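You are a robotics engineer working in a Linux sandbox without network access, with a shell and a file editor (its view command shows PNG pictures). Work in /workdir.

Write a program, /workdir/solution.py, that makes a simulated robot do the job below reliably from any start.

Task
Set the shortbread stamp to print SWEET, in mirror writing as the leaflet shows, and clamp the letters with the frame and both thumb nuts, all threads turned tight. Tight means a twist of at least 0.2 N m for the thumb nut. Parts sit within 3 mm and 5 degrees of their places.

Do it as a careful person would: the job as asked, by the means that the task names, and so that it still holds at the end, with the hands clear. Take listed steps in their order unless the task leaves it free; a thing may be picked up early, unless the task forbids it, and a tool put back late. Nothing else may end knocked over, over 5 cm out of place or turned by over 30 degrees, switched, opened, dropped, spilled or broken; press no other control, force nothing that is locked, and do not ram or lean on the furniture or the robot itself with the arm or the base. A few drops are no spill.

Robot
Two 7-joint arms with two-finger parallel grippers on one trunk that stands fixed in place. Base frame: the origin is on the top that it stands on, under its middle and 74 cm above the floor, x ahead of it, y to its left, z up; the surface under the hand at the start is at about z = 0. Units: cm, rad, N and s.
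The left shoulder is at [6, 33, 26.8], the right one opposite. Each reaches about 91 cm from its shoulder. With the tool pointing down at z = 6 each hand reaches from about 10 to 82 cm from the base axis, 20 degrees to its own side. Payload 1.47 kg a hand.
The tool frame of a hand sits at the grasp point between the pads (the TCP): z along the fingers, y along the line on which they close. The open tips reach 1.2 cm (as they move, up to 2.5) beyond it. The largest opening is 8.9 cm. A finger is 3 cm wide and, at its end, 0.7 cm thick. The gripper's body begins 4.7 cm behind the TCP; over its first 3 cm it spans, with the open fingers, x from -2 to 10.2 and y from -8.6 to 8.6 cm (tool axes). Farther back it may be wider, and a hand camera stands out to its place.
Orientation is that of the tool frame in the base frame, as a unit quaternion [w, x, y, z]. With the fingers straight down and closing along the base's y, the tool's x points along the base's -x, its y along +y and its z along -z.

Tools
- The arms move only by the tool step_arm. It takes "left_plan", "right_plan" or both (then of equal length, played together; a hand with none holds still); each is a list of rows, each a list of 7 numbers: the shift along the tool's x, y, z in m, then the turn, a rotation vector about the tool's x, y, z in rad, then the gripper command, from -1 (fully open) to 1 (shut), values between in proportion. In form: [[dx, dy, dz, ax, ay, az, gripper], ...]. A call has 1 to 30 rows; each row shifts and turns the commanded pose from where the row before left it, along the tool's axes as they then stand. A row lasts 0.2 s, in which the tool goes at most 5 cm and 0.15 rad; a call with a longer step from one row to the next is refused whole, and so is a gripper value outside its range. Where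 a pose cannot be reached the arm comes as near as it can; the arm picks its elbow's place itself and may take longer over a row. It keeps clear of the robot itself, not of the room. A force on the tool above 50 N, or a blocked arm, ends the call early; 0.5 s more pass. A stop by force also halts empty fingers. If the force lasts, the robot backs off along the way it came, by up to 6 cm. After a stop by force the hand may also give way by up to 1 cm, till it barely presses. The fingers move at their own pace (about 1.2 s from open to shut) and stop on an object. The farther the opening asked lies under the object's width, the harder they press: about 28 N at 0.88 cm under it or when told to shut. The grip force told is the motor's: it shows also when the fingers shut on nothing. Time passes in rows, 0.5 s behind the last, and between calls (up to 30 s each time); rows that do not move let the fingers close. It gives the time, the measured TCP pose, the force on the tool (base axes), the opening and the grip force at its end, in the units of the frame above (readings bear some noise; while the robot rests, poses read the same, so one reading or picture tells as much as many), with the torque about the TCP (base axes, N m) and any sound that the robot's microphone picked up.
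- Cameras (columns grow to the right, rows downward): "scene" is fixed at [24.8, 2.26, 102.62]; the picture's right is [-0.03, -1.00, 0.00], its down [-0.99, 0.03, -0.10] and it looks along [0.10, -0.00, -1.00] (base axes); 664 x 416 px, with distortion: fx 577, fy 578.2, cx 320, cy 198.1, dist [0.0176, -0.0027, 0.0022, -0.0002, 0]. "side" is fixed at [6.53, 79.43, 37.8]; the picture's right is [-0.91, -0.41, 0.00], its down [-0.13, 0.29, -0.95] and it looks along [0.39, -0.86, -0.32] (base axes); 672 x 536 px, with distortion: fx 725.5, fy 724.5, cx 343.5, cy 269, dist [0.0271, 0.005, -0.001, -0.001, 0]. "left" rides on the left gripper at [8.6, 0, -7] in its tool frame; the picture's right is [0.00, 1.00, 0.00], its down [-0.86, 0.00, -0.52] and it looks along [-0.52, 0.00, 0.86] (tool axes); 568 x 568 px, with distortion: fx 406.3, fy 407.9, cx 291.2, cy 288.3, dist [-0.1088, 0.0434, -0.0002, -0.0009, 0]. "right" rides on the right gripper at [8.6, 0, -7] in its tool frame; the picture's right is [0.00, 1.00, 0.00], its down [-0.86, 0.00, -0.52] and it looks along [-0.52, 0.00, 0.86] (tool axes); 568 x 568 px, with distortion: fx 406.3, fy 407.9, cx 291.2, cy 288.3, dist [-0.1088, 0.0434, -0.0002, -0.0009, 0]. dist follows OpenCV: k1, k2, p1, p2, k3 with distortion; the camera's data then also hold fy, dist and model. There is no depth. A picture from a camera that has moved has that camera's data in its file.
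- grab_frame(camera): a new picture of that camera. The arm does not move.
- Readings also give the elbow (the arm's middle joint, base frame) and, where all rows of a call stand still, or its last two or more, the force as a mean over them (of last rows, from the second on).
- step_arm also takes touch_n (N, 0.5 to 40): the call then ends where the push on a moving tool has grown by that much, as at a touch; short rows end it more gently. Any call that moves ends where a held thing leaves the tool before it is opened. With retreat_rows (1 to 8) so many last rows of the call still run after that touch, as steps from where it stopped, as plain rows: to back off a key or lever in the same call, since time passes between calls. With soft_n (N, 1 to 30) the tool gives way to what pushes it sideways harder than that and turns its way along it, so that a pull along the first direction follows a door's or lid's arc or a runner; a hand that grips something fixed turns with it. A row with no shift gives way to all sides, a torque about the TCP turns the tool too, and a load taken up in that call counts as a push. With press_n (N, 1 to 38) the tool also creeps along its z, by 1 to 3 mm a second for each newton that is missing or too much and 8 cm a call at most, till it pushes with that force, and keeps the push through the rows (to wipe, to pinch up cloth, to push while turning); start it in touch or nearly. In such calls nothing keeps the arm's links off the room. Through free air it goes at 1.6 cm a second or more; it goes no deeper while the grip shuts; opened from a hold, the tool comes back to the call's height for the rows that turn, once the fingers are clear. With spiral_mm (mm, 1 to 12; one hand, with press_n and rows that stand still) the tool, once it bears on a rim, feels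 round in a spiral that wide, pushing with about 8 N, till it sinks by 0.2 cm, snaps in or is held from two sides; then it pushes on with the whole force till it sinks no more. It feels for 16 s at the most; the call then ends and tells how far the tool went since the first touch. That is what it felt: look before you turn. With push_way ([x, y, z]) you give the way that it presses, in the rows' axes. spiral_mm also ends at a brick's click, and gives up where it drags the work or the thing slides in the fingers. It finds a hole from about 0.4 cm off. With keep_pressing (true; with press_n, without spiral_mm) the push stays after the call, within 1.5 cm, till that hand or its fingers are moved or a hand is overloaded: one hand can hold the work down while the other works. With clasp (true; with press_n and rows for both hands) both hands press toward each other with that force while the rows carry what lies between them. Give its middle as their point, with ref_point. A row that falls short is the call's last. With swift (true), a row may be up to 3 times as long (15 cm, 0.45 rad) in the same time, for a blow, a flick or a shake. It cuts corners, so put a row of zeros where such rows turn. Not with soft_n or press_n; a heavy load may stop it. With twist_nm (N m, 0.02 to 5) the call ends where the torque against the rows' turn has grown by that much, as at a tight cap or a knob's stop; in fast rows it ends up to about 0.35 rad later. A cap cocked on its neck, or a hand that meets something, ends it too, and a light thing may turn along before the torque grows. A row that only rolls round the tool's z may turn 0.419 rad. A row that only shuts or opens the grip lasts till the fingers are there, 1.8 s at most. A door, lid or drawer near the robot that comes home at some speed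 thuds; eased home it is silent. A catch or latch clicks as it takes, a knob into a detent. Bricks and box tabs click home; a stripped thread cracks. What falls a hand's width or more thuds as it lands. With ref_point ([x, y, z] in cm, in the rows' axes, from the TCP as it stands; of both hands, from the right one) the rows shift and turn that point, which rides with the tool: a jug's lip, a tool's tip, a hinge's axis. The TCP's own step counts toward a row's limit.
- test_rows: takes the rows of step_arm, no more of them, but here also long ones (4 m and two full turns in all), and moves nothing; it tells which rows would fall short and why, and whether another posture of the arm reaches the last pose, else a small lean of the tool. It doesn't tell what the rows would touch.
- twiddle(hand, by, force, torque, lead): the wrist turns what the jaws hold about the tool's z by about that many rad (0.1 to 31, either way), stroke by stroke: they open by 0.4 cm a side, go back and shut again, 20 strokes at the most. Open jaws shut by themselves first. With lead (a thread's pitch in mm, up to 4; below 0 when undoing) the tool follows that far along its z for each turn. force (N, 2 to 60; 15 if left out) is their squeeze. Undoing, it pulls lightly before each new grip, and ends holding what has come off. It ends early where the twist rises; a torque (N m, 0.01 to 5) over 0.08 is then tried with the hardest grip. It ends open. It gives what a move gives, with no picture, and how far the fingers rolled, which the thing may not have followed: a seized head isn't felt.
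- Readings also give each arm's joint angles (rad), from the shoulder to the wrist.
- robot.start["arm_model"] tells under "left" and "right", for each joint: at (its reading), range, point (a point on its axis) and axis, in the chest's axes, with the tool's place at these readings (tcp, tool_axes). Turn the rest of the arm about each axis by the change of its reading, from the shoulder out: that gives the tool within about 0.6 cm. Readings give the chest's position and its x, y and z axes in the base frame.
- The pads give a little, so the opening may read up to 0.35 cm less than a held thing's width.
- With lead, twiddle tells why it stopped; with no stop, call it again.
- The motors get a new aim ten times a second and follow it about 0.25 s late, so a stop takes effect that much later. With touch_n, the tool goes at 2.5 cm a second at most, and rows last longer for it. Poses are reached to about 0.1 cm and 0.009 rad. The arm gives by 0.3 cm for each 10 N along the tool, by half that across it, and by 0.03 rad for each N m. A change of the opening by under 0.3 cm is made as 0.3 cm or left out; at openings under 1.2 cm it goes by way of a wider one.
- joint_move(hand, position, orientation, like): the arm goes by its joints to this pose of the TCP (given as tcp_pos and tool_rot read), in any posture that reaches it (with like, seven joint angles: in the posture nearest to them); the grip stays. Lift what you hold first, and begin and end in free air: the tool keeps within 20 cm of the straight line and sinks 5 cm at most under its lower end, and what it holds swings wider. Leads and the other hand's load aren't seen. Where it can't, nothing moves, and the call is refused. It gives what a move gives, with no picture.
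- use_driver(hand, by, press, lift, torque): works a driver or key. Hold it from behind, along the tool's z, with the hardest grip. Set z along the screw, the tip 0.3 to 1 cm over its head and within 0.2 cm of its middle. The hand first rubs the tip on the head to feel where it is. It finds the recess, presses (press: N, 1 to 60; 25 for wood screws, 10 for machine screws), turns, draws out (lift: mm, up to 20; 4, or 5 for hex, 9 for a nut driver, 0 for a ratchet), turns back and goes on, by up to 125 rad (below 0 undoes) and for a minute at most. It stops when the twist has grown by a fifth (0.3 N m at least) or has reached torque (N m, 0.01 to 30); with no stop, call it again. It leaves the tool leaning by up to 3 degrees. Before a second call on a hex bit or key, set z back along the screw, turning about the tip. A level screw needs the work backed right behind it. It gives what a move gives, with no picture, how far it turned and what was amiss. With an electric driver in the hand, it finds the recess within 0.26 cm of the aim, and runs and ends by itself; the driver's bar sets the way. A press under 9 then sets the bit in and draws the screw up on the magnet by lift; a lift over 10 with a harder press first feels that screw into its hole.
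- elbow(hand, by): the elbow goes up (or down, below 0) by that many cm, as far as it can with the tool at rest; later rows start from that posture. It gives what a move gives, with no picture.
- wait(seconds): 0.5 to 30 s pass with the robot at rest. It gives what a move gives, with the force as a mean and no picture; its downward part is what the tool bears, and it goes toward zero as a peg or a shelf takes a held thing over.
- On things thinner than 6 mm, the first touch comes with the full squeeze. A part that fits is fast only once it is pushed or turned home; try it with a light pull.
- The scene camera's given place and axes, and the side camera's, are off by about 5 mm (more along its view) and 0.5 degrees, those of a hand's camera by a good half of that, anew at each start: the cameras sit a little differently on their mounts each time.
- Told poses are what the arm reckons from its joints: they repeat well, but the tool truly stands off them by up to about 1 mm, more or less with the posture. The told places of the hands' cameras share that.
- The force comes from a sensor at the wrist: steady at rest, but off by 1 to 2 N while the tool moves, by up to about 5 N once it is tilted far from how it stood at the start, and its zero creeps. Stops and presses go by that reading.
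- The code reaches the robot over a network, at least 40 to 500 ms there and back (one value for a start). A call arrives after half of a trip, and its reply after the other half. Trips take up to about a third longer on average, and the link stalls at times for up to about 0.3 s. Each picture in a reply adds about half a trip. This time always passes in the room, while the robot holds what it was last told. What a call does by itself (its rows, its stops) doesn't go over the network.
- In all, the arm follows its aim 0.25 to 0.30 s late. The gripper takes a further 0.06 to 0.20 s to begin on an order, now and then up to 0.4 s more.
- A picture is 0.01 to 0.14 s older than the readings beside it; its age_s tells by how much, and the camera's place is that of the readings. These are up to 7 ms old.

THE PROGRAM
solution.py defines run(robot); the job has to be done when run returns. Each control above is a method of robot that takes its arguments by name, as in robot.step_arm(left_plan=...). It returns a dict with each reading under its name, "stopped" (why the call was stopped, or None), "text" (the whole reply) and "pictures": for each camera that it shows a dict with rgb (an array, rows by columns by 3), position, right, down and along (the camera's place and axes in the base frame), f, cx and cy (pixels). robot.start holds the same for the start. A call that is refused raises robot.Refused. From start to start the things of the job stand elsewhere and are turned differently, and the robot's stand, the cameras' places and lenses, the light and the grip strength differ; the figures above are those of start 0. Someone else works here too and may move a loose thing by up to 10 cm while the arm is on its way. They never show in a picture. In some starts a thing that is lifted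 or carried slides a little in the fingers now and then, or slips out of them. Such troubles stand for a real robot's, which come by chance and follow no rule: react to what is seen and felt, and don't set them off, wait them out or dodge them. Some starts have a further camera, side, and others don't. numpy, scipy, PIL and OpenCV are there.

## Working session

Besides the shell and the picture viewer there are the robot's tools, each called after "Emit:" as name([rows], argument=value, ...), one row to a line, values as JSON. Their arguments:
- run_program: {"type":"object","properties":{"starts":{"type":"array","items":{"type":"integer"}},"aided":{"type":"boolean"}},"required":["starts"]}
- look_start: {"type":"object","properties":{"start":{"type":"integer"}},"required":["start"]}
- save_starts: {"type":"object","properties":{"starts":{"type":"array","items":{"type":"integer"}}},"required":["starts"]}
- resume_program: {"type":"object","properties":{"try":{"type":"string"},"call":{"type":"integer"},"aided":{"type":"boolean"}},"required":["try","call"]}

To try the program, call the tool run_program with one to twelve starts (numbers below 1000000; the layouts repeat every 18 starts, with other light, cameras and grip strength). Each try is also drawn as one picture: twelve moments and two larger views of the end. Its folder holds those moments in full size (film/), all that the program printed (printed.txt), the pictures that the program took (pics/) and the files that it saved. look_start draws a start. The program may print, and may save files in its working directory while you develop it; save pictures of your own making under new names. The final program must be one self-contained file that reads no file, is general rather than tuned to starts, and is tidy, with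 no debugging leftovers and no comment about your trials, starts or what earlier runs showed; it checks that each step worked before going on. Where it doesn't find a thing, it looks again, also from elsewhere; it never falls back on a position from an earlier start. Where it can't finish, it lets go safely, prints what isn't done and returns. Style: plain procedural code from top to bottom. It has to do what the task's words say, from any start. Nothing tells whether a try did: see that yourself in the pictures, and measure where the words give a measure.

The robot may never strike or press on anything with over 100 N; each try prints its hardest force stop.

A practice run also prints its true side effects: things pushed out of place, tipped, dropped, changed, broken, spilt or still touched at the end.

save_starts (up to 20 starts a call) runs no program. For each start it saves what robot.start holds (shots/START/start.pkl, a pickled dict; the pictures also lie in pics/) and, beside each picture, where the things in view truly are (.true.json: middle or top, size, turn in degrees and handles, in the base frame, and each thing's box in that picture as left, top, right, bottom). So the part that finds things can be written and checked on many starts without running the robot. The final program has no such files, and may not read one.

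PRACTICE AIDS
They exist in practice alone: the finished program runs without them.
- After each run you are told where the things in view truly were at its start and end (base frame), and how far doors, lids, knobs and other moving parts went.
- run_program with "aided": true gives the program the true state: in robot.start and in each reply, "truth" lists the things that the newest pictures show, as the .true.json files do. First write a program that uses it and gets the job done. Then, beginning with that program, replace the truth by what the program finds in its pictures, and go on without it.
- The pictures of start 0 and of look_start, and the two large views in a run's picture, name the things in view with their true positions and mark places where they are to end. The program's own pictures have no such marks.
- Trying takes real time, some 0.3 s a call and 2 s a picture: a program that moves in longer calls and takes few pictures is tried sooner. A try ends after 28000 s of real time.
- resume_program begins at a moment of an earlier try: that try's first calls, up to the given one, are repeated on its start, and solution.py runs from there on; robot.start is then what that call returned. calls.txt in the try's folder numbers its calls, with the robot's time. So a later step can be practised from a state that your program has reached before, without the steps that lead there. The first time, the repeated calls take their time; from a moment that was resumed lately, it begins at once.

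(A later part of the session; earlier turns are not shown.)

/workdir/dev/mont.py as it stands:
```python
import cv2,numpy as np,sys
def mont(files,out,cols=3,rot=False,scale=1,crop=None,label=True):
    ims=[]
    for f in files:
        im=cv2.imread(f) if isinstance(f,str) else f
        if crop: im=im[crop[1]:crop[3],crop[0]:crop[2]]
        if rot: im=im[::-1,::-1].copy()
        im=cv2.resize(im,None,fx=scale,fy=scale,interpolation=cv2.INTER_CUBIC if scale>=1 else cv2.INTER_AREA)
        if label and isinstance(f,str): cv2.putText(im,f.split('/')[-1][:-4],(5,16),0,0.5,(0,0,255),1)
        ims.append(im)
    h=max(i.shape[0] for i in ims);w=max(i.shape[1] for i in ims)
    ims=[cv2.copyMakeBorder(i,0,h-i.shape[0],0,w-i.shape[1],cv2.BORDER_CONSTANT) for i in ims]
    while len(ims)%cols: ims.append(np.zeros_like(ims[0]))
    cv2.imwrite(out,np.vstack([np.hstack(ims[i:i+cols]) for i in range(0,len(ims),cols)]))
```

```bash
cd /workdir && ls -R src dev | head -50 && cat src/p1_shapes.py
```

```text
dev:
base0.py
cam.py
col.py
dbg.py
fing.py
fit0.py
kin0.py
lay.py
lib.py
m1.png
m2.png
mont.py
t1.py
tdim.py

src:
p1_shapes.py
p2_vision.py
p3_motion.py
"""Set a shortbread stamp to print SWEET and clamp the letters.

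Every part is found by fitting its known shape to the hand cameras' pictures.
The block is laid flat on a free spot, the tiles go into its pockets in the
leaflet's order, the frame goes over them and both thumb nuts are turned tight
while the other hand holds the block.

Lengths are in cm, angles in rad. A pose is a 4 x 4 matrix. A box is the 4 x 4
matrix that maps the cube [-1, 1]^3 onto it. A thing is a dict with its kind
and its pose; a view is a picture with the pose of its camera.
"""
import itertools

import cv2
import numpy as np
from scipy.spatial.transform import Rotation

HANDS = ("left", "right")
OTHER = {"left": "right", "right": "left"}
WORD = "SWEET"

# All that is known about the robot and the things; filled in by run().
NOW = {}


class Setback(Exception):
    """A step did not work out and has to be begun again."""


# ------------------------------------------------------------------ geometry

CUBE = np.array([(*corner, 1.0) for corner in itertools.product((-1, 1), repeat=3)]).T
FINGERS_DOWN = np.diag([-1.0, 1.0, -1.0, 1.0])


def shift(x=0.0, y=0.0, z=0.0):
    pose = np.eye(4)
    pose[:3, 3] = x, y, z
    return pose


def turn(x=0.0, y=0.0, z=0.0):
    """The pose that turns by the rotation vector (x, y, z)."""
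    pose = np.eye(4)
    pose[:3, :3] = cv2.Rodrigues(np.array([x, y, z], float))[0]
    return pose


def nudge(step):
    """The pose of six numbers: a shift and a rotation vector."""
    pose = turn(*step[3:])
    pose[:3, 3] = step[:3]
    return pose


def inverse(pose):
    return np.linalg.inv(pose)


def offset(first, second):
    """The six numbers that lead from one pose to another, in the first one's axes."""
    between = inverse(first) @ second
    return np.r_[between[:3, 3], Rotation.from_matrix(between[:3, :3]).as_rotvec()]


def carry(pose, points):
    return np.asarray(points, float) @ pose[:3, :3].T + pose[:3, 3]


def length(vectors):
    return np.linalg.norm(vectors, axis=-1)


def heading(pose):
    return np.arctan2(pose[1, 0], pose[0, 0])


def lean(pose):
    """The angle between a pose's z axis and the vertical."""
    return np.arccos(np.clip(pose[2, 2], -1, 1))


def wrap(angle):
    return (angle + np.pi) % (2 * np.pi) - np.pi


def angles(count):
    return np.arange(count) * 2 * np.pi / count


def box(x, y, z):
    """The box that spans these three ranges; a single number stands for plus and minus it."""
    spans = np.array([(-span, span) if np.isscalar(span) else span for span in (x, y, z)], float)
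    result = np.diag([*np.abs(spans[:, 1] - spans[:, 0]) / 2, 1.0])
    result[:3, 3] = spans.mean(axis=1)
    return result


def corners(boxes):
    return (boxes @ CUBE)[:, :3].transpose(0, 2, 1)


def in_box_units(boxes, points):
    back = inverse(boxes)
    return points @ back[:, :3, :3].transpose(0, 2, 1) + back[:, None, :3, 3]


def hidden(boxes, eye, points):
    """For each point, whether a box stands between it and the eye."""
    start = in_box_units(boxes, points)
    way = in_box_units(boxes, eye[None]) - start + 1e-9
    low, high = (-1 - start) / way, (1 - start) / way
    enter = np.maximum(np.minimum(low, high).max(axis=2), 0)
    leave = np.minimum(np.maximum(low, high).min(axis=2), 1)
    return ((leave - enter) * length(points - eye) > 0.02).any(axis=0)


def distances(boxes, points):
    """The distance of each point from the nearest box; below zero inside one."""
    half = np.linalg.norm(boxes[:, :3, :3], axis=1)[:, None]
    beyond = (np.abs(in_box_units(boxes, points)) - 1) * half
    return (length(np.maximum(beyond, 0)) + np.minimum(beyond.max(axis=2), 0)).min(axis=0)


# -------------------------------------------------------------------- shapes
# A tile's and a nut's origin is its middle; that of the block, the frame and
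# the board is the middle of the top face. A letter stands upright along y.

BOARD_TOP = 0.8
BLOCK_HEIGHT = 2.4
POCKET_PITCH = 1.95
POCKET_DEPTH = 0.7
STUD_X = 7.8
STUD_HEIGHT = 1.5
THREAD_MM = 1.0
FRAME_HEIGHT = 0.5
NUT_RADIUS = 1.2
NUT_HALF = 0.55
TILE_HALF = 1.4
FOOT_TOP = -0.7
BODY_TOP = 1.2

STROKES = {
    "S": [[(-0.5, 0.35), (-0.2, 0.6), (0.2, 0.6), (0.5, 0.33), (0.3, 0.08),
           (-0.3, -0.08), (-0.5, -0.33), (-0.2, -0.6), (0.2, -0.6), (0.5, -0.35)]],
    "W": [[(-0.5, 0.6), (-0.27, -0.6), (0, 0.25), (0.27, -0.6), (0.5, 0.6)]],
    "E": [[(-0.42, 0.6), (0.42, 0.6), (0.42, -0.6), (-0.42, -0.6)], [(0.42, 0), (-0.25, 0)]],
    "T": [[(-0.5, 0.6), (0.5, 0.6)], [(0, 0.6), (0, -0.6)]],
    "A": [[(-0.5, -0.6), (0, 0.6), (0.5, -0.6)], [(-0.3, -0.2), (0.3, -0.2)]],
    "L": [[(0.4, 0.6), (0.4, -0.6), (-0.45, -0.6)]],
}
COLOUR = {"S": "red", "W": "blue", "E": "yellow", "T": "green",
          "A": "orange", "L": "purple", "nut": "yellow"}
COUNT = {"S": 1, "W": 1, "E": 2, "T": 1, "A": 1, "L": 1, "nut": 2, "block": 1, "frame": 1}


def tile_boxes(letter):
    """A tile's foot, its body and the strokes of its mirrored letter."""
    boxes = [box(0.8, 1.2, (-TILE_HALF, FOOT_TOP)), box(0.8, 0.9, (FOOT_TOP, BODY_TOP))]
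    for stroke in STROKES[letter]:
        for (x0, y0), (x1, y1) in zip(stroke, stroke[1:]):
            place = shift((x0 + x1) / 2, (y0 + y1) / 2) @ turn(z=np.arctan2(y1 - y0, x1 - x0))
            half = np.hypot(x1 - x0, y1 - y0) / 2 + 0.06
            boxes.append(place @ box(half, 0.09, (BODY_TOP, TILE_HALF)))
    return np.array(boxes)


BOXES = {letter: tile_boxes(letter) for letter in STROKES}
BOXES["nut"] = np.array([turn(z=angle) @ box(1.14, 0.47, NUT_HALF) for angle in angles(8)[:4]])
BOXES["block"] = np.array([box(9.5, 2.5, (-BLOCK_HEIGHT, 0))]
                          + [shift(x) @ box(0.3, 0.3, (0, STUD_HEIGHT)) for x in (-STUD_X, STUD_X)])
BOXES["frame"] = np.array([box(9.5, 2.2, (-FRAME_HEIGHT, 0))])
BOXES["board"] = np.array([box(33, 8, (-BOARD_TOP, 0))]
                          + [shift(x, 4.25) @ box(0.4, 3.2, (0, 1.2)) for x in (15.8, 27.2)])
# The leaflet leans back from the board's far edge on a stand, in front of a wall.
LEAFLET = np.array([shift(0, 8, -BOARD_TOP) @ turn(x=0.947) @ box(21, (0, 32.8), (-9, 0))])
WALL = np.array([box(200, (29, 60), 100)])


def finger_reach(gap):
    """How far the finger tips stand beyond the TCP; they swing on 5.5 cm links."""
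    return np.sqrt(5.5 ** 2 - (gap / 2 - 0.894) ** 2) - 2.97


def finger_boxes(gap):
    """Tip plate, rib and link of both fingers, in the tool frame."""
    tip, inner = finger_reach(gap), gap / 2
    one = [box(1.6, (inner, inner + 0.7), (tip - 4.1, tip)),
           box(0.9, (inner + 0.7, inner + 1.4), (tip - 4.1, tip - 1.05)),
           box(1.5, (inner + 0.1, inner + 1.9), (tip - 7.5, tip - 4.1)),
           box(1.5, (inner + 1.9, inner + 5.2), (tip - 8.5, tip - 5.3))]
    return np.array(one + [np.diag([1.0, -1, 1, 1]) @ part for part in one])


def line(start, end, count, bright=(0, 0, 0)):
    """Samples of an edge: each row holds a point, the edge's way and its brighter side."""
    start, end = np.array(start, float), np.array(end, float)
    way = (end - start) / length(end - start)
    return np.array([[*(start + share * (end - start)), *way, *bright]
                     for share in (np.arange(count) + 1) / (count + 1)])


def rim(x, y, z, spacing, at=0.0, bright_outside=0):
    """Samples of a level rectangle with half sides x and y, centred on (at, 0)."""
    sides = []
    for sign in (-1, 1):
        bright = sign * bright_outside
        sides.append(line((at - x, sign * y, z), (at + x, sign * y, z),
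                          int(2 * x / spacing), (0, bright, 0)))
        sides.append(line((at + sign * x, -y, z), (at + sign * x, y, z),
                          int(2 * y / spacing), (bright, 0, 0)))
    return np.vstack(sides)


def ring(radius, z, count, at=0.0, bright_outside=0):
    """Samples of a level circle centred on (at, 0)."""
    return np.array([[at + radius * c, radius * s, z, -s, c, 0,
                      bright_outside * c, bright_outside * s, 0]
                     for c, s in zip(np.cos(angles(count)), np.sin(angles(count)))])


def tile_edges():
    edges = [rim(0.8, 1.2, -TILE_HALF, 0.15), rim(0.8, 0.9, BODY_TOP, 0.15)]
    for x, y in itertools.product((-0.8, 0.8), (-1, 1)):
        edges.append(line((x, 1.2 * y, -TILE_HALF), (x, 1.2 * y, FOOT_TOP), 3))
        edges.append(line((x, 0.9 * y, FOOT_TOP), (x, 0.9 * y, BODY_TOP), 10))
        edges.append(line((x, 1.2 * y, FOOT_TOP), (0, 1.2 * y, FOOT_TOP), 5))
    return np.vstack(edges)


def finger_edges(gap):
    """The straight parts of the fingers' outline as the hand's own camera sees them."""
    tip, edges = finger_reach(gap), []
    for side in (-1, 1):
        pad, back = side * gap / 2, side * (gap / 2 + 0.69)
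        edges += [line((-1.5, pad, tip - 0.5), (-1.5, pad, tip - 3.5), 24, (0, -side, 0)),
                  line((-1.2, pad, tip - 0.1), (1.2, pad, tip - 0.1), 20, (0, -side, 0)),
                  line((1.6, back, tip - 0.3), (1.6, back, tip - 3.3), 24, (0, side, 0)),
                  line((1.51, pad + side * 0.3, tip - 0.09), (1.51, back, tip - 0.09), 8, (1, 0, 1))]
    return np.vstack(edges)


POCKET_X = [(2 - index) * POCKET_PITCH for index in range(len(WORD))]
EDGES = {letter: tile_edges() for letter in STROKES}
EDGES["nut"] = np.vstack([ring(NUT_RADIUS, NUT_HALF, 72), ring(0.31, NUT_HALF, 24, 0, 1)])
EDGES["block"] = np.vstack([rim(9.5, 2.5, 0, 0.3)]
                           + [rim(0.85, 1.25, 0, 0.2, x, 1) for x in POCKET_X])
EDGES["frame"] = np.vstack([rim(9.5, 2.2, 0, 0.3), rim(4.84, 0.985, 0, 0.2)]
                           + [ring(0.37, 0, 12, x) for x in (-STUD_X, STUD_X)])
EDGES["board"] = rim(33, 8, 0, 0.6)
```

```bash
cd /workdir && cat src/p2_vision.py
```

```text
# ------------------------------------------------------------------ pictures

# Typical (log red/green, log blue/green) of each colour, once the cast is taken out.
CHROMA = {
    "teal": [(-0.38, -0.04)],
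    "wood": [(0.25, -0.37)],
    "grey": [(0.04, -0.02), (0.0, -0.15)],
    "red": [(0.85, -0.12), (0.95, -0.3)],
    "blue": [(-0.48, 0.38), (-0.2, 0.34)],
    "yellow": [(0.26, -0.9), (0.33, -1.25), (0.08, -0.68)],
    "green": [(-0.52, -0.5)],
    "orange": [(0.58, -0.6), (0.7, -0.85)],
    "purple": [(0.28, 0.48)],
}


def chroma_of(rgb):
    logs = np.log(cv2.GaussianBlur(rgb.astype(np.float32), (0, 0), 0.7) + 6)
    return logs[..., ::2] - logs[..., 1:2]


def colour_cast(picture):
    """How a camera shifts the colours, judged by the wooden top."""
    away = chroma_of(picture["rgb"])[::3, ::3].reshape(-1, 2) - CHROMA["wood"][0]
    cast = np.zeros(2)
    for radius in (0.2, 0.12, 0.08):
        near = length(away - cast) < radius
        if near.sum() > 300:
            cast = np.median(away[near], axis=0)
    return cast


def told_pose(picture):
    pose = shift(*picture["position"])
    axes = np.array([picture["right"], picture["down"], picture["along"]]).T
    pose[:3, :3] = Rotation.from_matrix(axes).as_matrix()
    return pose


def make_view(picture, pose, cast):
    """A picture with its camera's pose and, per colour, how much each pixel is of it."""
    chroma = chroma_of(picture["rgb"]) - np.float32(cast)
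    away = {name: np.min([length(chroma - np.float32(one)) for one in typical], axis=0)
            for name, typical in CHROMA.items()}
    nearest, second = np.sort(list(away.values()), axis=0)[:2]
    masks = {name: np.clip(0.5 + (np.where(own > nearest, nearest, second) - own) / 0.25, 0, 1)
             for name, own in away.items()}
    return {"pose": pose, "back": inverse(pose), "masks": masks,
            "rgb": cv2.GaussianBlur(picture["rgb"].astype(np.float32), (0, 0), 0.6),
            "focal": np.array([picture["f"], picture.get("fy", picture["f"])]),
            "centre": np.array([picture["cx"], picture["cy"]]),
            "dist": np.array(picture.get("dist", np.zeros(5)), float),
            "size": np.array(nearest.shape[::-1]), "free": np.ones_like(nearest)}


def project(view, points):
    """Pixels of points; those behind or far beside the camera land far outside."""
    local = carry(view["back"], points)
    plane = np.clip(local[..., :2] / np.maximum(local[..., 2:], 0.5), -8, 8)
    x, y = plane[..., 0], plane[..., 1]
    k1, k2, p1, p2, k3 = view["dist"]
    r2 = np.minimum(x * x + y * y, 1.5)
    radial = 1 + r2 * (k1 + r2 * (k2 + r2 * k3))
    bent = np.stack([x * radial + 2 * p1 * x * y + p2 * (r2 + 2 * x * x),
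                     y * radial + p1 * (r2 + 2 * y * y) + 2 * p2 * x * y], axis=-1)
    return bent * view["focal"] + view["centre"]


def at_height(view, pixel, z):
    """The point at height z that is seen at this pixel."""
    (fx, fy), (cx, cy) = view["focal"], view["centre"]
    lens = np.array([[fx, 0, cx], [0, fy, cy], [0, 0, 1]])
    x, y = cv2.undistortPoints(np.array([[pixel]], float), lens, view["dist"]).ravel()
    eye, way = view["pose"][:3, 3], view["pose"][:3, :3] @ (x, y, 1)
    return eye + way * (z - eye[2]) / min(way[2], -0.05)


def read(image, pixels, how=cv2.INTER_LINEAR):
    """An image's values at a list or a grid of pixels; zero outside it."""
    grid = np.float32(pixels if pixels.ndim == 3 else pixels[None])
    values = cv2.remap(image, grid, None, how)
    return values if pixels.ndim == 3 else values[0]


def paint(canvas, solids, value):
    """Fill the convex outline of each group of pixels."""
    for pixels in np.int32(np.round(np.asarray(solids) * 16)):
        cv2.fillConvexPoly(canvas, cv2.convexHull(pixels), value, cv2.LINE_8, 4)


def covered(view, boxes, grow):
    """The mask of these boxes in a view, grown by so many pixels."""
    canvas = np.zeros(view["free"].shape, np.uint8)
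    paint(canvas, project(view, corners(boxes)), 1)
    return np.float32(cv2.dilate(canvas, np.ones((2 * grow + 1, 2 * grow + 1), np.uint8)))


# ----------------------------------------------------- fitting shapes by edges

def find_edges(view, edges, pose, blockers, reach):
    """Look for each visible edge sample within reach pixels to either side.

    Gives how far off each is found, whether it is found at all, and how its
    pixel moves with the six numbers of a nudge of the pose.
    """
    points = carry(pose, edges[:, :3])
    pixels = project(view, points)
    seen = (read(view["free"], pixels) > 0.99) & ((pixels > 5) & (pixels < view["size"] - 6)).all(1)
    if len(blockers):
        seen &= ~hidden(blockers, view["pose"][:3, 3], points)
    if not seen.any():
        return np.zeros(0), np.zeros(0, bool), np.zeros((0, 6))
    edges, points, pixels = edges[seen], points[seen], pixels[seen]
    slope = (project(view, points[:, None] + 0.01 * pose[:3, :3].T) - pixels[:, None]) / 0.01
    along = np.einsum("na,nap->np", edges[:, 3:6], slope)
    along /= length(along)[:, None] + 1e-9
    across = along[:, ::-1] * (-1, 1)
    pull = np.einsum("nap,np->na", slope, across)

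    steps = np.arange(-reach - 1, reach + 1.1, 0.5)
    path = pixels[:, None] + steps[:, None] * across[:, None]
    profile = sum(read(view["rgb"], np.clip(path + side * along[:, None], 2, view["size"] - 3),
                       cv2.INTER_CUBIC) for side in (-1, 0, 1)) / 3
    change = profile[:, 2:] - profile[:, :-2]
    brighter = np.sign((pull * edges[:, 6:]).sum(axis=1))[:, None]
    strength = length(change)
    before, here, after = strength[:, :-2], strength[:, 1:-1], strength[:, 2:]
    peak = (here >= before) & (here >= after) & (change[:, 1:-1].sum(axis=2) * brighter >= 0)
    merit = peak * np.minimum(here, 25) * np.exp(-0.5 * (steps[2:-2] / reach) ** 2)
    best = np.arange(len(merit)), merit.argmax(axis=1)
    fine = (before - after)[best] / (2 * (before - 2 * here + after)[best] - 1e-6)
    miss = steps[2:-2][best[1]] + 0.5 * np.clip(fine, -1, 1)
    found = peak[best] & (here[best] > 3.5)
    return miss, found, np.hstack([pull, np.cross(edges[:, :3], pull)])


def fit_edges(views, edges, own_boxes, pose, slack, reaches, blockers=()):
    """Move a pose until its edges lie on those in the pictures.

    slack tells how far it may be off in each of its six numbers. Gives the pose,
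    the share of the visible edge samples that fit, and how many those are.
    """
    start = pose
    for reach in reaches:
        solids = np.array([*(pose @ part for part in own_boxes), *blockers])
        results = [find_edges(view, edges, pose, solids, reach) for view in views]
        miss, found, jacobian = (np.concatenate(part) for part in zip(*results))
        prior = np.diag((reach / 2 / np.array(slack)) ** 2)
        step, gone = np.zeros(6), offset(start, pose)
        for width in (1.0, 0.6, 0.4, 0.25, 0.25):
            weight = found / (1 + ((miss - jacobian @ step) / (width * reach)) ** 2) ** 2
            step = np.linalg.solve(jacobian.T * weight @ jacobian + prior,
                                   jacobian.T @ (weight * miss) - prior @ gone)
        pose = pose @ nudge(step)
    good = int((found & (np.abs(miss - jacobian @ step) < 0.9)).sum())
    return pose, good / max(len(miss), 1), good


def calibrate(picture, tool, gap):
    """The true pose of a hand's camera in the tool frame, from where it sees the fingers."""
    view = make_view(picture, np.eye(4), (0, 0))
    told = inverse(tool) @ told_pose(picture)
    edges = finger_edges(gap)
    edges = np.hstack([carry(inverse(told), edges[:, :3]),
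                       edges[:, 3:6] @ told[:3, :3], edges[:, 6:] @ told[:3, :3]])
    slack = (0.5, 0.5, 0.5, 0.008, 0.015, 0.02)
    fits = [fit_edges([view], edges, (), shift(x, y), slack, (16, 8, 4, 2, 2))
            for x, y in itertools.product((-0.35, 0, 0.35), repeat=2)]
    pose, share, _ = max(fits, key=lambda fit: fit[1])
    return told @ inverse(pose), share


# -------------------------------------------- fitting tiles and nuts by colour

NUT_RINGS = np.array([ring(radius, z, 16)[:, :3] for radius, z in
                      ((NUT_RADIUS, NUT_HALF), (0.31, NUT_HALF), (NUT_RADIUS + 0.04, -NUT_HALF))])
# The ways in which a tile can rest on a level top: upright, on its four sides, on its letter.
RESTS = [np.eye(4), turn(y=np.pi / 2), turn(y=-np.pi / 2),
         turn(x=1.73), turn(x=-1.73), turn(x=np.pi)]


def cut_out(view, colour, point, others):
    """The part of a view's colour mask around a point, and which of its pixels count.

    Pixels behind the fingers, of other tiles' colours or of the other things do not.
    """
    scale = view["focal"][0] / max(carry(view["back"], point)[2], 5.0)
    pitch = max(1.0, scale / 16)
    side = int(5.6 * scale / pitch)
    origin = project(view, point) - pitch * side / 2
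    grid = origin + pitch * np.stack(np.meshgrid(np.arange(side), np.arange(side)), axis=-1)
    mask = read(view["masks"][colour], grid)
    foreign = sum(read(view["masks"][name], grid) for name in set(COLOUR.values()) - {colour})
    counts = read(view["free"], grid) * (1 - 0.8 * cv2.dilate(foreign, np.ones((3, 3))).clip(0, 1))
    patch = {"view": view, "origin": origin, "pitch": pitch, "mask": mask, "counts": counts}
    for other in others:
        if COLOUR.get(other["kind"]) == colour:
            body, unsure = draw(patch, other["kind"], other["pose"])
            patch["counts"] = patch["counts"] * (1 - cv2.dilate(body + unsure, np.ones((3, 3))))
    return patch


def draw(patch, kind, pose):
    """Where a patch would show the thing's colour, and where it may or may not (a nut's shiny side)."""
    side = len(patch["mask"])
    canvas = np.zeros((2, 4 * side, 4 * side), np.uint8)
    points = carry(pose, NUT_RINGS) if kind == "nut" else corners(pose @ BOXES[kind])
    solids = (project(patch["view"], points) - patch["origin"]) / patch["pitch"] * 4 + 1.5
    if kind == "nut":
        paint(canvas[1], [np.vstack(solids[::2])], 255)
        paint(canvas[1], solids[:1], 0)
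        paint(canvas[0], solids[:1], 255)
        paint(canvas[0], solids[1:2], 0)
    else:
        paint(canvas[0], solids[:2], 255)
        if carry(inverse(pose), patch["view"]["pose"][:3, 3])[2] > BODY_TOP:
            paint(canvas[0], solids[2:], 0)
    small = cv2.resize(np.vstack(canvas), (side, 2 * side), interpolation=cv2.INTER_AREA)
    return np.float32(small).reshape(2, side, side) / 255


def differences(patches, kind, pose, blur):
    """Drawn minus seen colour, pixel by pixel."""
    parts = []
    for patch in patches:
        body, unsure = draw(patch, kind, pose)
        error = (body - patch["mask"] * (1 - unsure)) * patch["counts"]
        parts.append(cv2.GaussianBlur(error, (0, 0), blur).ravel())
    return np.concatenate(parts)


def misfit(patches, kind, pose):
    """How badly a thing at this pose explains its colour: 0 is perfect, 1 not at all."""
    wrong, area = 1.0, 1.0
    for patch in patches:
        body, unsure = draw(patch, kind, pose)
        near = cv2.dilate(body + unsure, np.ones((7, 7))) * patch["counts"]
        error = cv2.GaussianBlur((body - patch["mask"] * (1 - unsure)) * near, (0, 0), 0.7)
        wrong += (error ** 2).sum()
        area += (body * patch["counts"]).sum()
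    return wrong / area


def fit_colour(patches, kind, pose, slack, blurs=(2.0, 1.5, 1.0, 1.0, 0.7, 0.7)):
    """Move a pose until the drawn thing covers its colour in the patches."""
    start = pose
    probes = np.diag([0.04, 0.04, 0.04, 0.035, 0.035, 0.035])
    for blur in blurs:
        error = differences(patches, kind, pose, blur)
        jacobian = np.array([differences(patches, kind, pose @ nudge(probe), blur)
                             - differences(patches, kind, pose @ nudge(-probe), blur)
                             for probe in probes]).T / (2 * probes.diagonal())
        prior = np.diag((0.3 / np.array(slack)) ** 2)
        pose = pose @ nudge(np.linalg.solve(jacobian.T @ jacobian + prior,
                                            -jacobian.T @ error - prior @ offset(start, pose)))
    return pose


def underside(kind, pose):
    """The height of a thing's lowest point."""
    return corners(pose @ BOXES[kind])[..., 2].min()


def guesses(patch, kind, point, floors):
    """Poses in which the thing may rest near a point, each slid onto the patch's colour."""
    if kind == "nut":
        attitudes = [np.eye(4)] + [turn(z=angle) @ turn(x=0.4) for angle in angles(8)]
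    else:
        attitudes = [turn(z=angle) @ rest for rest in RESTS for angle in angles(18)]
    view, margin = patch["view"], len(patch["mask"]) // 5
    seen = np.pad((2 * patch["mask"] - 1) * patch["counts"], margin)
    poses = []
    for attitude in attitudes:
        height = -underside(kind, attitude)
        pose = shift(*at_height(view, project(view, point), floors[0] + height)) @ attitude
        match = cv2.matchTemplate(seen, draw(patch, kind, pose)[0], cv2.TM_CCORR)
        slide = (np.array(cv2.minMaxLoc(match)[3]) - margin) * patch["pitch"]
        pixel = project(view, point) + slide
        poses += [shift(*at_height(view, pixel, floor + height)) @ attitude for floor in floors]
    return poses


def identify(views, colour, point, floors, others):
    """The tile or nut of this colour near a point, resting about at one of these heights."""
    patches = [cut_out(view, colour, point, others) for view in views]
    slack = (1, 1, 1, 0.5, 0.5, 0.5) if len(views) > 1 else (0.08, 0.08, 0.08, 0.1, 0.1, 0.1)
    fits = []
    for kind in (kind for kind in COLOUR if COLOUR[kind] == colour):
        poses = guesses(patches[0], kind, point, floors)
        poses.sort(key=lambda pose: misfit(patches, kind, pose))
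        for pose in poses[:2 if kind == "nut" else 4 * len(views)]:
            pose = fit_colour(patches, kind, pose, slack)
            for twin in (pose, pose @ turn(z=np.pi)):
                fits.append({"kind": kind, "pose": twin, "misfit": misfit(patches, kind, twin)})
    best = min(fits, key=lambda fit: fit["misfit"])
    best["pose"] = fit_colour(patches, best["kind"], best["pose"], slack, (0.7, 0.7, 0.7))
    best["misfit"] = misfit(patches, best["kind"], best["pose"])
    return best
```

```bash
cd /workdir && cat src/p3_motion.py; cat dev/lib.py dev/dbg.py dev/lay.py; tail -60 solution.py
```

```text
# ------------------------------------------------------- reach and clearance

# The hand behind its fingers as balls (x, y, z, radius) in the tool frame.
HAND_BALLS = np.array([(0, -3, -7.3, 3.0), (0, 3, -7.3, 3.0), (0, -2, -11, 3.8), (0, 2, -11, 3.8),
                       (0, 0, -15, 4.7), (0, 0, -19, 5.5), (0, 0, -25, 5.5), (9.4, 0, -8.4, 2.4),
                       (6, 0, -11, 1.2), (-4.4, -1.2, -10.2, 2.5), (-4.4, 1.2, -10.2, 2.5)])
CUBE_EDGES = np.array([[*np.roll((share, a, b), roll), 1.0] for share in np.linspace(-1, 1, 9)
                       for a in (-1, 1) for b in (-1, 1) for roll in range(3)]).T
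TABLE = np.array([box(300, 300, (-50, 0))])


def hand_down(x, y, z, yaw, pitch=0.0):
    """A tool pose with the fingers down; at yaw 0 the camera is on the robot's side.

    A positive pitch swings the fingers toward the camera's side.
    """
    return shift(x, y, z) @ turn(z=yaw) @ FINGERS_DOWN @ turn(y=pitch)


def arm_chain(hand, joints):
    """The tool's pose and each joint's point and axis at these joint angles."""
    model, chain = NOW["arms"][hand], NOW["chest"]
    points, axes = [], []
    for point, axis, angle in zip(model["point"], model["axis"], joints - np.array(model["at"])):
        points.append(carry(chain, point))
        axes.append(chain[:3, :3] @ axis)
        link = turn(*np.multiply(axis, angle))
        link[:3, 3] = point - link[:3, :3] @ point
        chain = chain @ link
    tool = shift(*model["tcp"])
    tool[:3, :3] = np.transpose(model["tool_axes"])
    return chain @ tool, np.array(points), np.array(axes)


def shoulder(hand):
    return carry(NOW["chest"], NOW["arms"][hand]["point"][0])


def posture(hand, goal):
    """Joint angles, elbow up, that put the tool at a pose; None if it is out of easy reach."""
    limits = np.array(NOW["arms"][hand]["range"]) + (0.08, -0.08)
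    out = goal[:3, 3] - shoulder(hand)
    joints = np.array([np.arctan2(out[1], out[0]) * NOW["arms"][hand]["axis"][0][2],
                       0, 0, 2.2, 0, 0.94, 0])
    tool, _, axes = arm_chain(hand, joints)
    joints[6] = wrap(heading(goal) - heading(tool)) * np.sign(axes[6, 2])
    for _ in range(25):
        tool, points, axes = arm_chain(hand, joints)
        error = np.r_[(goal - tool)[:3, 3] / 30, tool[:3, :3] @ offset(tool, goal)[3:]]
        if length(error) < 1e-3:
            return joints if joints[3] > 0.7 and joints[5] > 0.25 else None
        jacobian = np.vstack([np.cross(axes, tool[:3, 3] - points).T / 30, axes.T])
        jacobian[:, 2] = 0
        step = jacobian.T @ np.linalg.solve(jacobian @ jacobian.T + 1e-4 * np.eye(6), error)
        joints += step / max(1, np.abs(step).max() / 0.4)
        joints = np.r_[np.clip(joints, *limits.T)[:6], wrap(joints[6])]
    return None


def solid_boxes(thing):
    """A thing's boxes in the base frame, with a tile's letter as one box."""
    boxes = BOXES[thing["kind"]]
    if thing["kind"] in STROKES:
        boxes = np.array([*boxes[:2], box(0.6, 0.7, (BODY_TOP, TILE_HALF))])
    return thing["pose"] @ boxes


def edge_points(boxes):
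    return (boxes @ CUBE_EDGES)[:, :3].transpose(0, 2, 1).reshape(-1, 3)


def space_between(boxes, things):
    """The least distance between some boxes and any of these things, up to 6 cm."""
    points = edge_points(boxes)
    least = 6.0
    for thing in things:
        others = solid_boxes(thing)
        near = distances(others, points).min()
        if near < 6:
            least = min(least, near, distances(boxes, edge_points(others)).min())
    return least


def furniture():
    """The boxes of what stands high behind the board."""
    return NOW["board"] @ np.vstack([LEAFLET, WALL])


def ground():
    return np.vstack([TABLE, NOW["board"] @ BOXES["board"]])


def arm_space(hand, joints):
    """How far the arm and the hand's body stay from everything, less what is wanted."""
    tool, points, _ = arm_chain(hand, joints)
    forearm = np.linspace(points[5], points[3], 6)
    centres = np.vstack([carry(tool, HAND_BALLS[:, :3]), forearm])
    radii = np.r_[HAND_BALLS[:, 3], np.full(len(forearm), 6.5)]
    low = np.vstack([ground()] + [solid_boxes(thing) for thing in NOW["things"]])
    return min((distances(low, centres) - radii).min() - 0.7,
               (distances(furniture(), centres) - radii).min() - 1.0)


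def finger_space(tool, gap, but=()):
    """How far the fingers stay from all things but some; the ground may come very near."""
    boxes = tool @ finger_boxes(gap)
    points = edge_points(boxes)
    beside = np.vstack([points + (0.2 * np.cos(a), 0.2 * np.sin(a), 0) for a in angles(4)])
    if distances(ground(), beside[beside[:, 2] < points[:, 2].min() + 2.5]).min() < 0.1:
        return -1.0
    return min(space_between(boxes, all_but(*but)), distances(furniture(), points).min() - 0.5)


def feasible(hand, tool):
    joints = posture(hand, tool)
    return joints is not None and arm_space(hand, joints) > 0


def all_but(*some):
    return [thing for thing in NOW["things"] if not any(thing is one for one in some)]


def things_of(kind):
    return [thing for thing in NOW["things"] if thing["kind"] == kind]


# -------------------------------------------------------------------- moving

WIDEST = 8.88


def reading(hand, name):
    return np.array(NOW["reply"][f"{hand}_{name}"])


def tool_pose(hand):
    w, x, y, z = reading(hand, "tool_rot")
    pose = shift(*reading(hand, "tcp_pos"))
    pose[:3, :3] = Rotation.from_quat((x, y, z, w)).as_matrix()
    return pose


def settle():
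    NOW["reply"] = NOW["robot"].wait(seconds=0.5)


def glide(hand, goal, stride=1.5, **options):
    """Move the tool straight to a pose, stride cm a row. Tells whether it got there."""
    start = NOW["aim"][hand]
    way = offset(start, goal)
    count = int(max(1, np.ceil(length(way[:3]) / stride), np.ceil(length(way[3:]) / 0.12)))
    path = [start @ nudge(way * index / count) for index in range(count + 1)]
    order = 1 - 2 * NOW["gap"][hand] / WIDEST
    rows = [[*(offset(a, b) * (0.01, 0.01, 0.01, 1, 1, 1)).tolist(), float(order)]
            for a, b in zip(path, path[1:])]
    for first in range(0, count, 30):
        NOW["reply"] = NOW["robot"].step_arm(**{f"{hand}_plan": rows[first:first + 30]}, **options)
        NOW["aim"][hand] = path[min(first + 30, count)]
        if NOW["reply"]["stopped"] or "out of reach" in NOW["reply"]["text"]:
            NOW["aim"][hand] = tool_pose(hand)
            return False
    return True


def grip(hand, gap):
    """Open or shut the fingers; gives the opening that they came to."""
    NOW["gap"][hand] = float(np.clip(gap, 0, WIDEST))
    glide(hand, NOW["aim"][hand])
    return float(reading(hand, "finger_gap"))


def upward(tool):
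    """The way out from between things: up, but in the plane of the fingers."""
    way = (0, 0, 1) - tool[2, 1] * tool[:3, 1]
    return way / length(way)


def raised(tool, by):
    return shift(*by * upward(tool)) @ tool


def load_boxes(hand, tool):
    """The boxes of the fingers and of what they hold, with the tool at a pose."""
    boxes = finger_boxes(max(NOW["gap"][hand], float(reading(hand, "finger_gap"))))
    held = NOW["held"][hand]
    return tool @ (boxes if held is None else np.vstack([boxes, solid_boxes(held)]))


def swing(hand, goal, joints):
    """Go to a pose by the joints. Tells whether the arm got there."""
    x, y, z, w = Rotation.from_matrix(goal[:3, :3]).as_quat().tolist()
    like = np.clip(joints, *np.transpose(NOW["arms"][hand]["range"]))
    try:
        NOW["reply"] = NOW["robot"].joint_move(hand=hand, position=goal[:3, 3].tolist(),
                                               orientation=[w, x, y, z], like=like.tolist())
    except NOW["robot"].Refused:
        return False
    miss = offset(goal, tool_pose(hand))
    there = length(miss[:3]) < 0.3 and length(miss[3:]) < 0.02
    NOW["aim"][hand] = goal if there else tool_pose(hand)
    return there


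def swing_is_clear(hand, first, last):
    """Whether arm, fingers and load pass over everything between two postures."""
    low = np.vstack([ground()] + [solid_boxes(thing) for thing in NOW["things"]])
    for joints in np.linspace(first, last, 3 + int(np.abs(last - first).max() / 0.12)):
        points = edge_points(load_boxes(hand, arm_chain(hand, joints)[0]))
        if (arm_space(hand, joints) < 0 or distances(furniture(), points).min() < 1.0
                or distances(low, points).min() < 0.9 or points[:, 2].min() < 5.5):
            return False
    return True


def travel(hand, goal):
    """Bring the tool to a pose: up, across by the joints, and down."""
    start = NOW["aim"][hand]
    way = offset(start, goal)
    if length((goal - start)[:2, 3]) > 2.5 or length(way[3:]) > 0.3:
        for level in (6.5, 8, 10, 13, 17, 22, 28):
            ends = [raised(end, max(0, level - corners(load_boxes(hand, end))[..., 2].min()))
                    for end in (start, goal)]
            first, last = (posture(hand, end) for end in ends)
            if last is None:
                continue
            if first is None:
                first = reading(hand, "joint angles")
            wrist = reading(hand, "joint angles")[6]
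            first[6] = wrist + wrap(first[6] - wrist)
            if not swing_is_clear(hand, first, last):
                continue
            if ends[0][2, 3] > NOW["aim"][hand][2, 3] + 0.05:
                glide(hand, ends[0])
            if swing(hand, ends[1], last) or swing(hand, ends[1], last):
                break
        else:
            raise Setback(f"the {hand} hand finds no free way")
    if not np.allclose(NOW["aim"][hand], goal, atol=0.004) and not glide(hand, goal, touch_n=8):
        raise Setback(f"the {hand} hand was stopped on its way")


def park(hand):
    """Put a hand out of the other's way, beside its own shoulder."""
    x, y, _ = shoulder(hand)
    travel(hand, hand_down(x + 20, y + 19 * np.sign(y), 28, 1.2 * np.sign(y), 0.3))


def look(hand):
    """A view from a hand's camera, taken at rest."""
    settle()
    picture = NOW["robot"].grab_frame(camera=hand)["pictures"][hand]
    return hand_view(hand, picture)


def hand_view(hand, picture):
    """The view of a hand's picture; the picture's axes tell the tool's turn most finely."""
    tool = told_pose(picture) @ inverse(NOW["told mount"][hand])
    tool[:3, 3] = reading(hand, "tcp_pos")
    view = make_view(picture, tool @ NOW["mount"][hand], NOW["cast"][hand])
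    view["tool"] = tool
    view["free"] = 1 - covered(view, tool @ finger_boxes(float(reading(hand, "finger_gap"))), 2)
    return view
import glob,pickle,json,time,sys
exec(''.join(open(f).read() for f in sorted(glob.glob('/workdir/src/p*.py'))))
from mont import mont
np.set_printoptions(suppress=True,precision=3,linewidth=200)
def tool_of(r,h):
    w,x,y,z=r[h+'_tool_rot'];T=shift(*r[h+'_tcp_pos']);T[:3,:3]=Rotation.from_quat([x,y,z,w]).as_matrix();return T
def overlay(view,things,crop=None,scale=1):
    im=np.uint8(view['rgb'].clip(0,255))[:,:,::-1]
    o=np.zeros(2)
    if crop is not None:
        c,r=crop;o=np.round(project(view,c))-r
        im=cv2.warpAffine(im,np.float32([[1,0,-o[0]],[0,1,-o[1]]]),(2*r,2*r))
    im=cv2.resize(im,None,fx=scale,fy=scale,interpolation=cv2.INTER_CUBIC)
    for t in things:
        k,T=t['kind'],t['pose'];X=carry(T,EDGES[k][:,:3])
        if k in STROKES: X=np.vstack([X]+[carry(T,line((*a,1.4),(*b,1.4),4)[:,:3]) for s in STROKES[k] for a,b in zip(s,s[1:])])
        X=X[~hidden(T@BOXES[k],view['pose'][:3,3],X)]
        for u in (project(view,X)-o+.5)*scale-.5: cv2.circle(im,(int(round(u[0])),int(round(u[1]))),1 if scale>2 else 0,(255,0,255),-1)
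    return im


# ---- development only
import pickle, time
LOG = []
_hand_view = hand_view
def hand_view(hand, picture):
    v = _hand_view(hand, picture)
    LOG.append(dict(hand=hand, picture=picture, reply={k: x for k, x in NOW["reply"].items() if k != "pictures"}, truth=NOW.get("truth")))
    v["index"] = len(LOG) - 1
    return v
class Spy:
    def __init__(s, r): s.r = r; s.start = r.start; s.Refused = r.Refused
    def __getattr__(s, name):
        def call(**kw):
            try: out = getattr(s.r, name)(**kw)
            except s.Refused as e:
                print("   REFUSED", name, e); raise
            if out.get("truth"): NOW["truth"] = out["truth"]
            extra = [l for l in out["text"].split("\n") if not l.startswith(("clock", "left_", "right_", "chest", "left joints", "right joints", "taken"))]
            if extra: print("   >", out.get("clock"), name, " | ".join(extra).replace("the force on the tool changed by as much as was asked; the commanded pose now lies on the row's line, as far along as the tool got", "touch")[:400])
            return out
        return call
def dump():
    pickle.dump(dict(log=LOG, now={k: v for k, v in NOW.items() if k not in ("robot", "reply")}), open("log.pkl", "wb"))
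import json,glob,pickle,sys
def truth(s):
    d={}
    for f in sorted(glob.glob(f'/workdir/shots/{s}/pics/*.true.json')):
        for t in json.load(open(f))['things']:
            d[(t['name'],tuple(t['centre']))]=t
    return sorted(d.values(),key=lambda t:t['name'])
if __name__=='__main__':
  for s in (map(int,sys.argv[1:]) if len(sys.argv)>1 else range(18)):
    st=pickle.load(open(f'shots/{s}/start.pkl','rb'))
    print('==',s,st['left_tcp_pos'],st['right_tcp_pos'],st['chest position'],list(st['pictures']), st['pictures']['left']['f'],st['pictures']['left']['rgb'].shape)
    for t in truth(s):
        print('  ',t['name'].ljust(20),t['centre'],t['size'],t['yaw'],t['tilt'],t['foot_top_z'],{k:v for k,v in t.items() if k not in('name','centre','size','yaw','tilt','foot_top_z','box')} or '')
def look(hand):
    """A view from a hand's camera, taken at rest."""
    settle()
    picture = NOW["robot"].grab_frame(camera=hand)["pictures"][hand]
    return hand_view(hand, picture)


def hand_view(hand, picture):
    """The view of a hand's picture; the picture's axes tell the tool's turn most finely."""
    tool = told_pose(picture) @ inverse(NOW["told mount"][hand])
    tool[:3, 3] = reading(hand, "tcp_pos")
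    view = make_view(picture, tool @ NOW["mount"][hand], NOW["cast"][hand])
    view["tool"] = tool
    view["free"] = 1 - covered(view, tool @ finger_boxes(float(reading(hand, "finger_gap"))), 2)
    return view


# ---- development only
import pickle, time
LOG = []
_hand_view = hand_view
def hand_view(hand, picture):
    v = _hand_view(hand, picture)
    LOG.append(dict(hand=hand, picture=picture, reply={k: x for k, x in NOW["reply"].items() if k != "pictures"}, truth=NOW.get("truth")))
    v["index"] = len(LOG) - 1
    return v
class Spy:
    def __init__(s, r): s.r = r; s.start = r.start; s.Refused = r.Refused
    def __getattr__(s, name):
        def call(**kw):
            try: out = getattr(s.r, name)(**kw)
            except s.Refused as e:
                print("   REFUSED", name, e); raise
            if out.get("truth"): NOW["truth"] = out["truth"]
            extra = [l for l in out["text"].split("\n") if not l.startswith(("clock", "left_", "right_", "chest", "left joints", "right joints", "taken"))]
            if extra: print("   >", out.get("clock"), name, " | ".join(extra).replace("the force on the tool changed by as much as was asked; the commanded pose now lies on the row's line, as far along as the tool got", "touch")[:400])
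            return out
        return call
def dump():
    pickle.dump(dict(log=LOG, now={k: v for k, v in NOW.items() if k not in ("robot", "reply")}), open("log.pkl", "wb"))

def run(robot):
    robot=Spy(robot); s=robot.start
    chest=shift(*s['chest position']); chest[:3,:3]=np.transpose(s['chest axes'])
    NOW.update(robot=robot,reply=s,arms=s['arm_model'],chest=chest,things=[],held=dict.fromkeys(HANDS),gap=dict.fromkeys(HANDS,WIDEST))
    NOW['aim']={h:tool_pose(h) for h in HANDS}
    NOW['told mount']={h:inverse(tool_pose(h))@told_pose(s['pictures'][h]) for h in HANDS}; NOW['mount']=NOW['told mount']
    NOW['cast']={h:colour_cast(s['pictures'][h]) for h in HANDS}
    b=[t for t in s['truth'] if 'board' in t['name']][0]
    NOW['board']=shift(*b['centre'][:2],.8)@turn(z=np.radians(b['yaw']))
    for h in HANDS:
        park(h); grip(h,3.6); look(h); grip(h,WIDEST); look(h)
    NOW['scene']=robot.grab_frame(camera='scene')['pictures']['scene']; NOW['start']=s
    for h in HANDS:
        for x in (-44,-24,-4,16,36):
            p=carry(NOW['board'],(x,-1.5,0))
            if (p[1]>0)==(h=='left'):
                travel(h,hand_down(p[0],p[1],30,0,0.4)); look(h)
        park(h)
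    dump()
```

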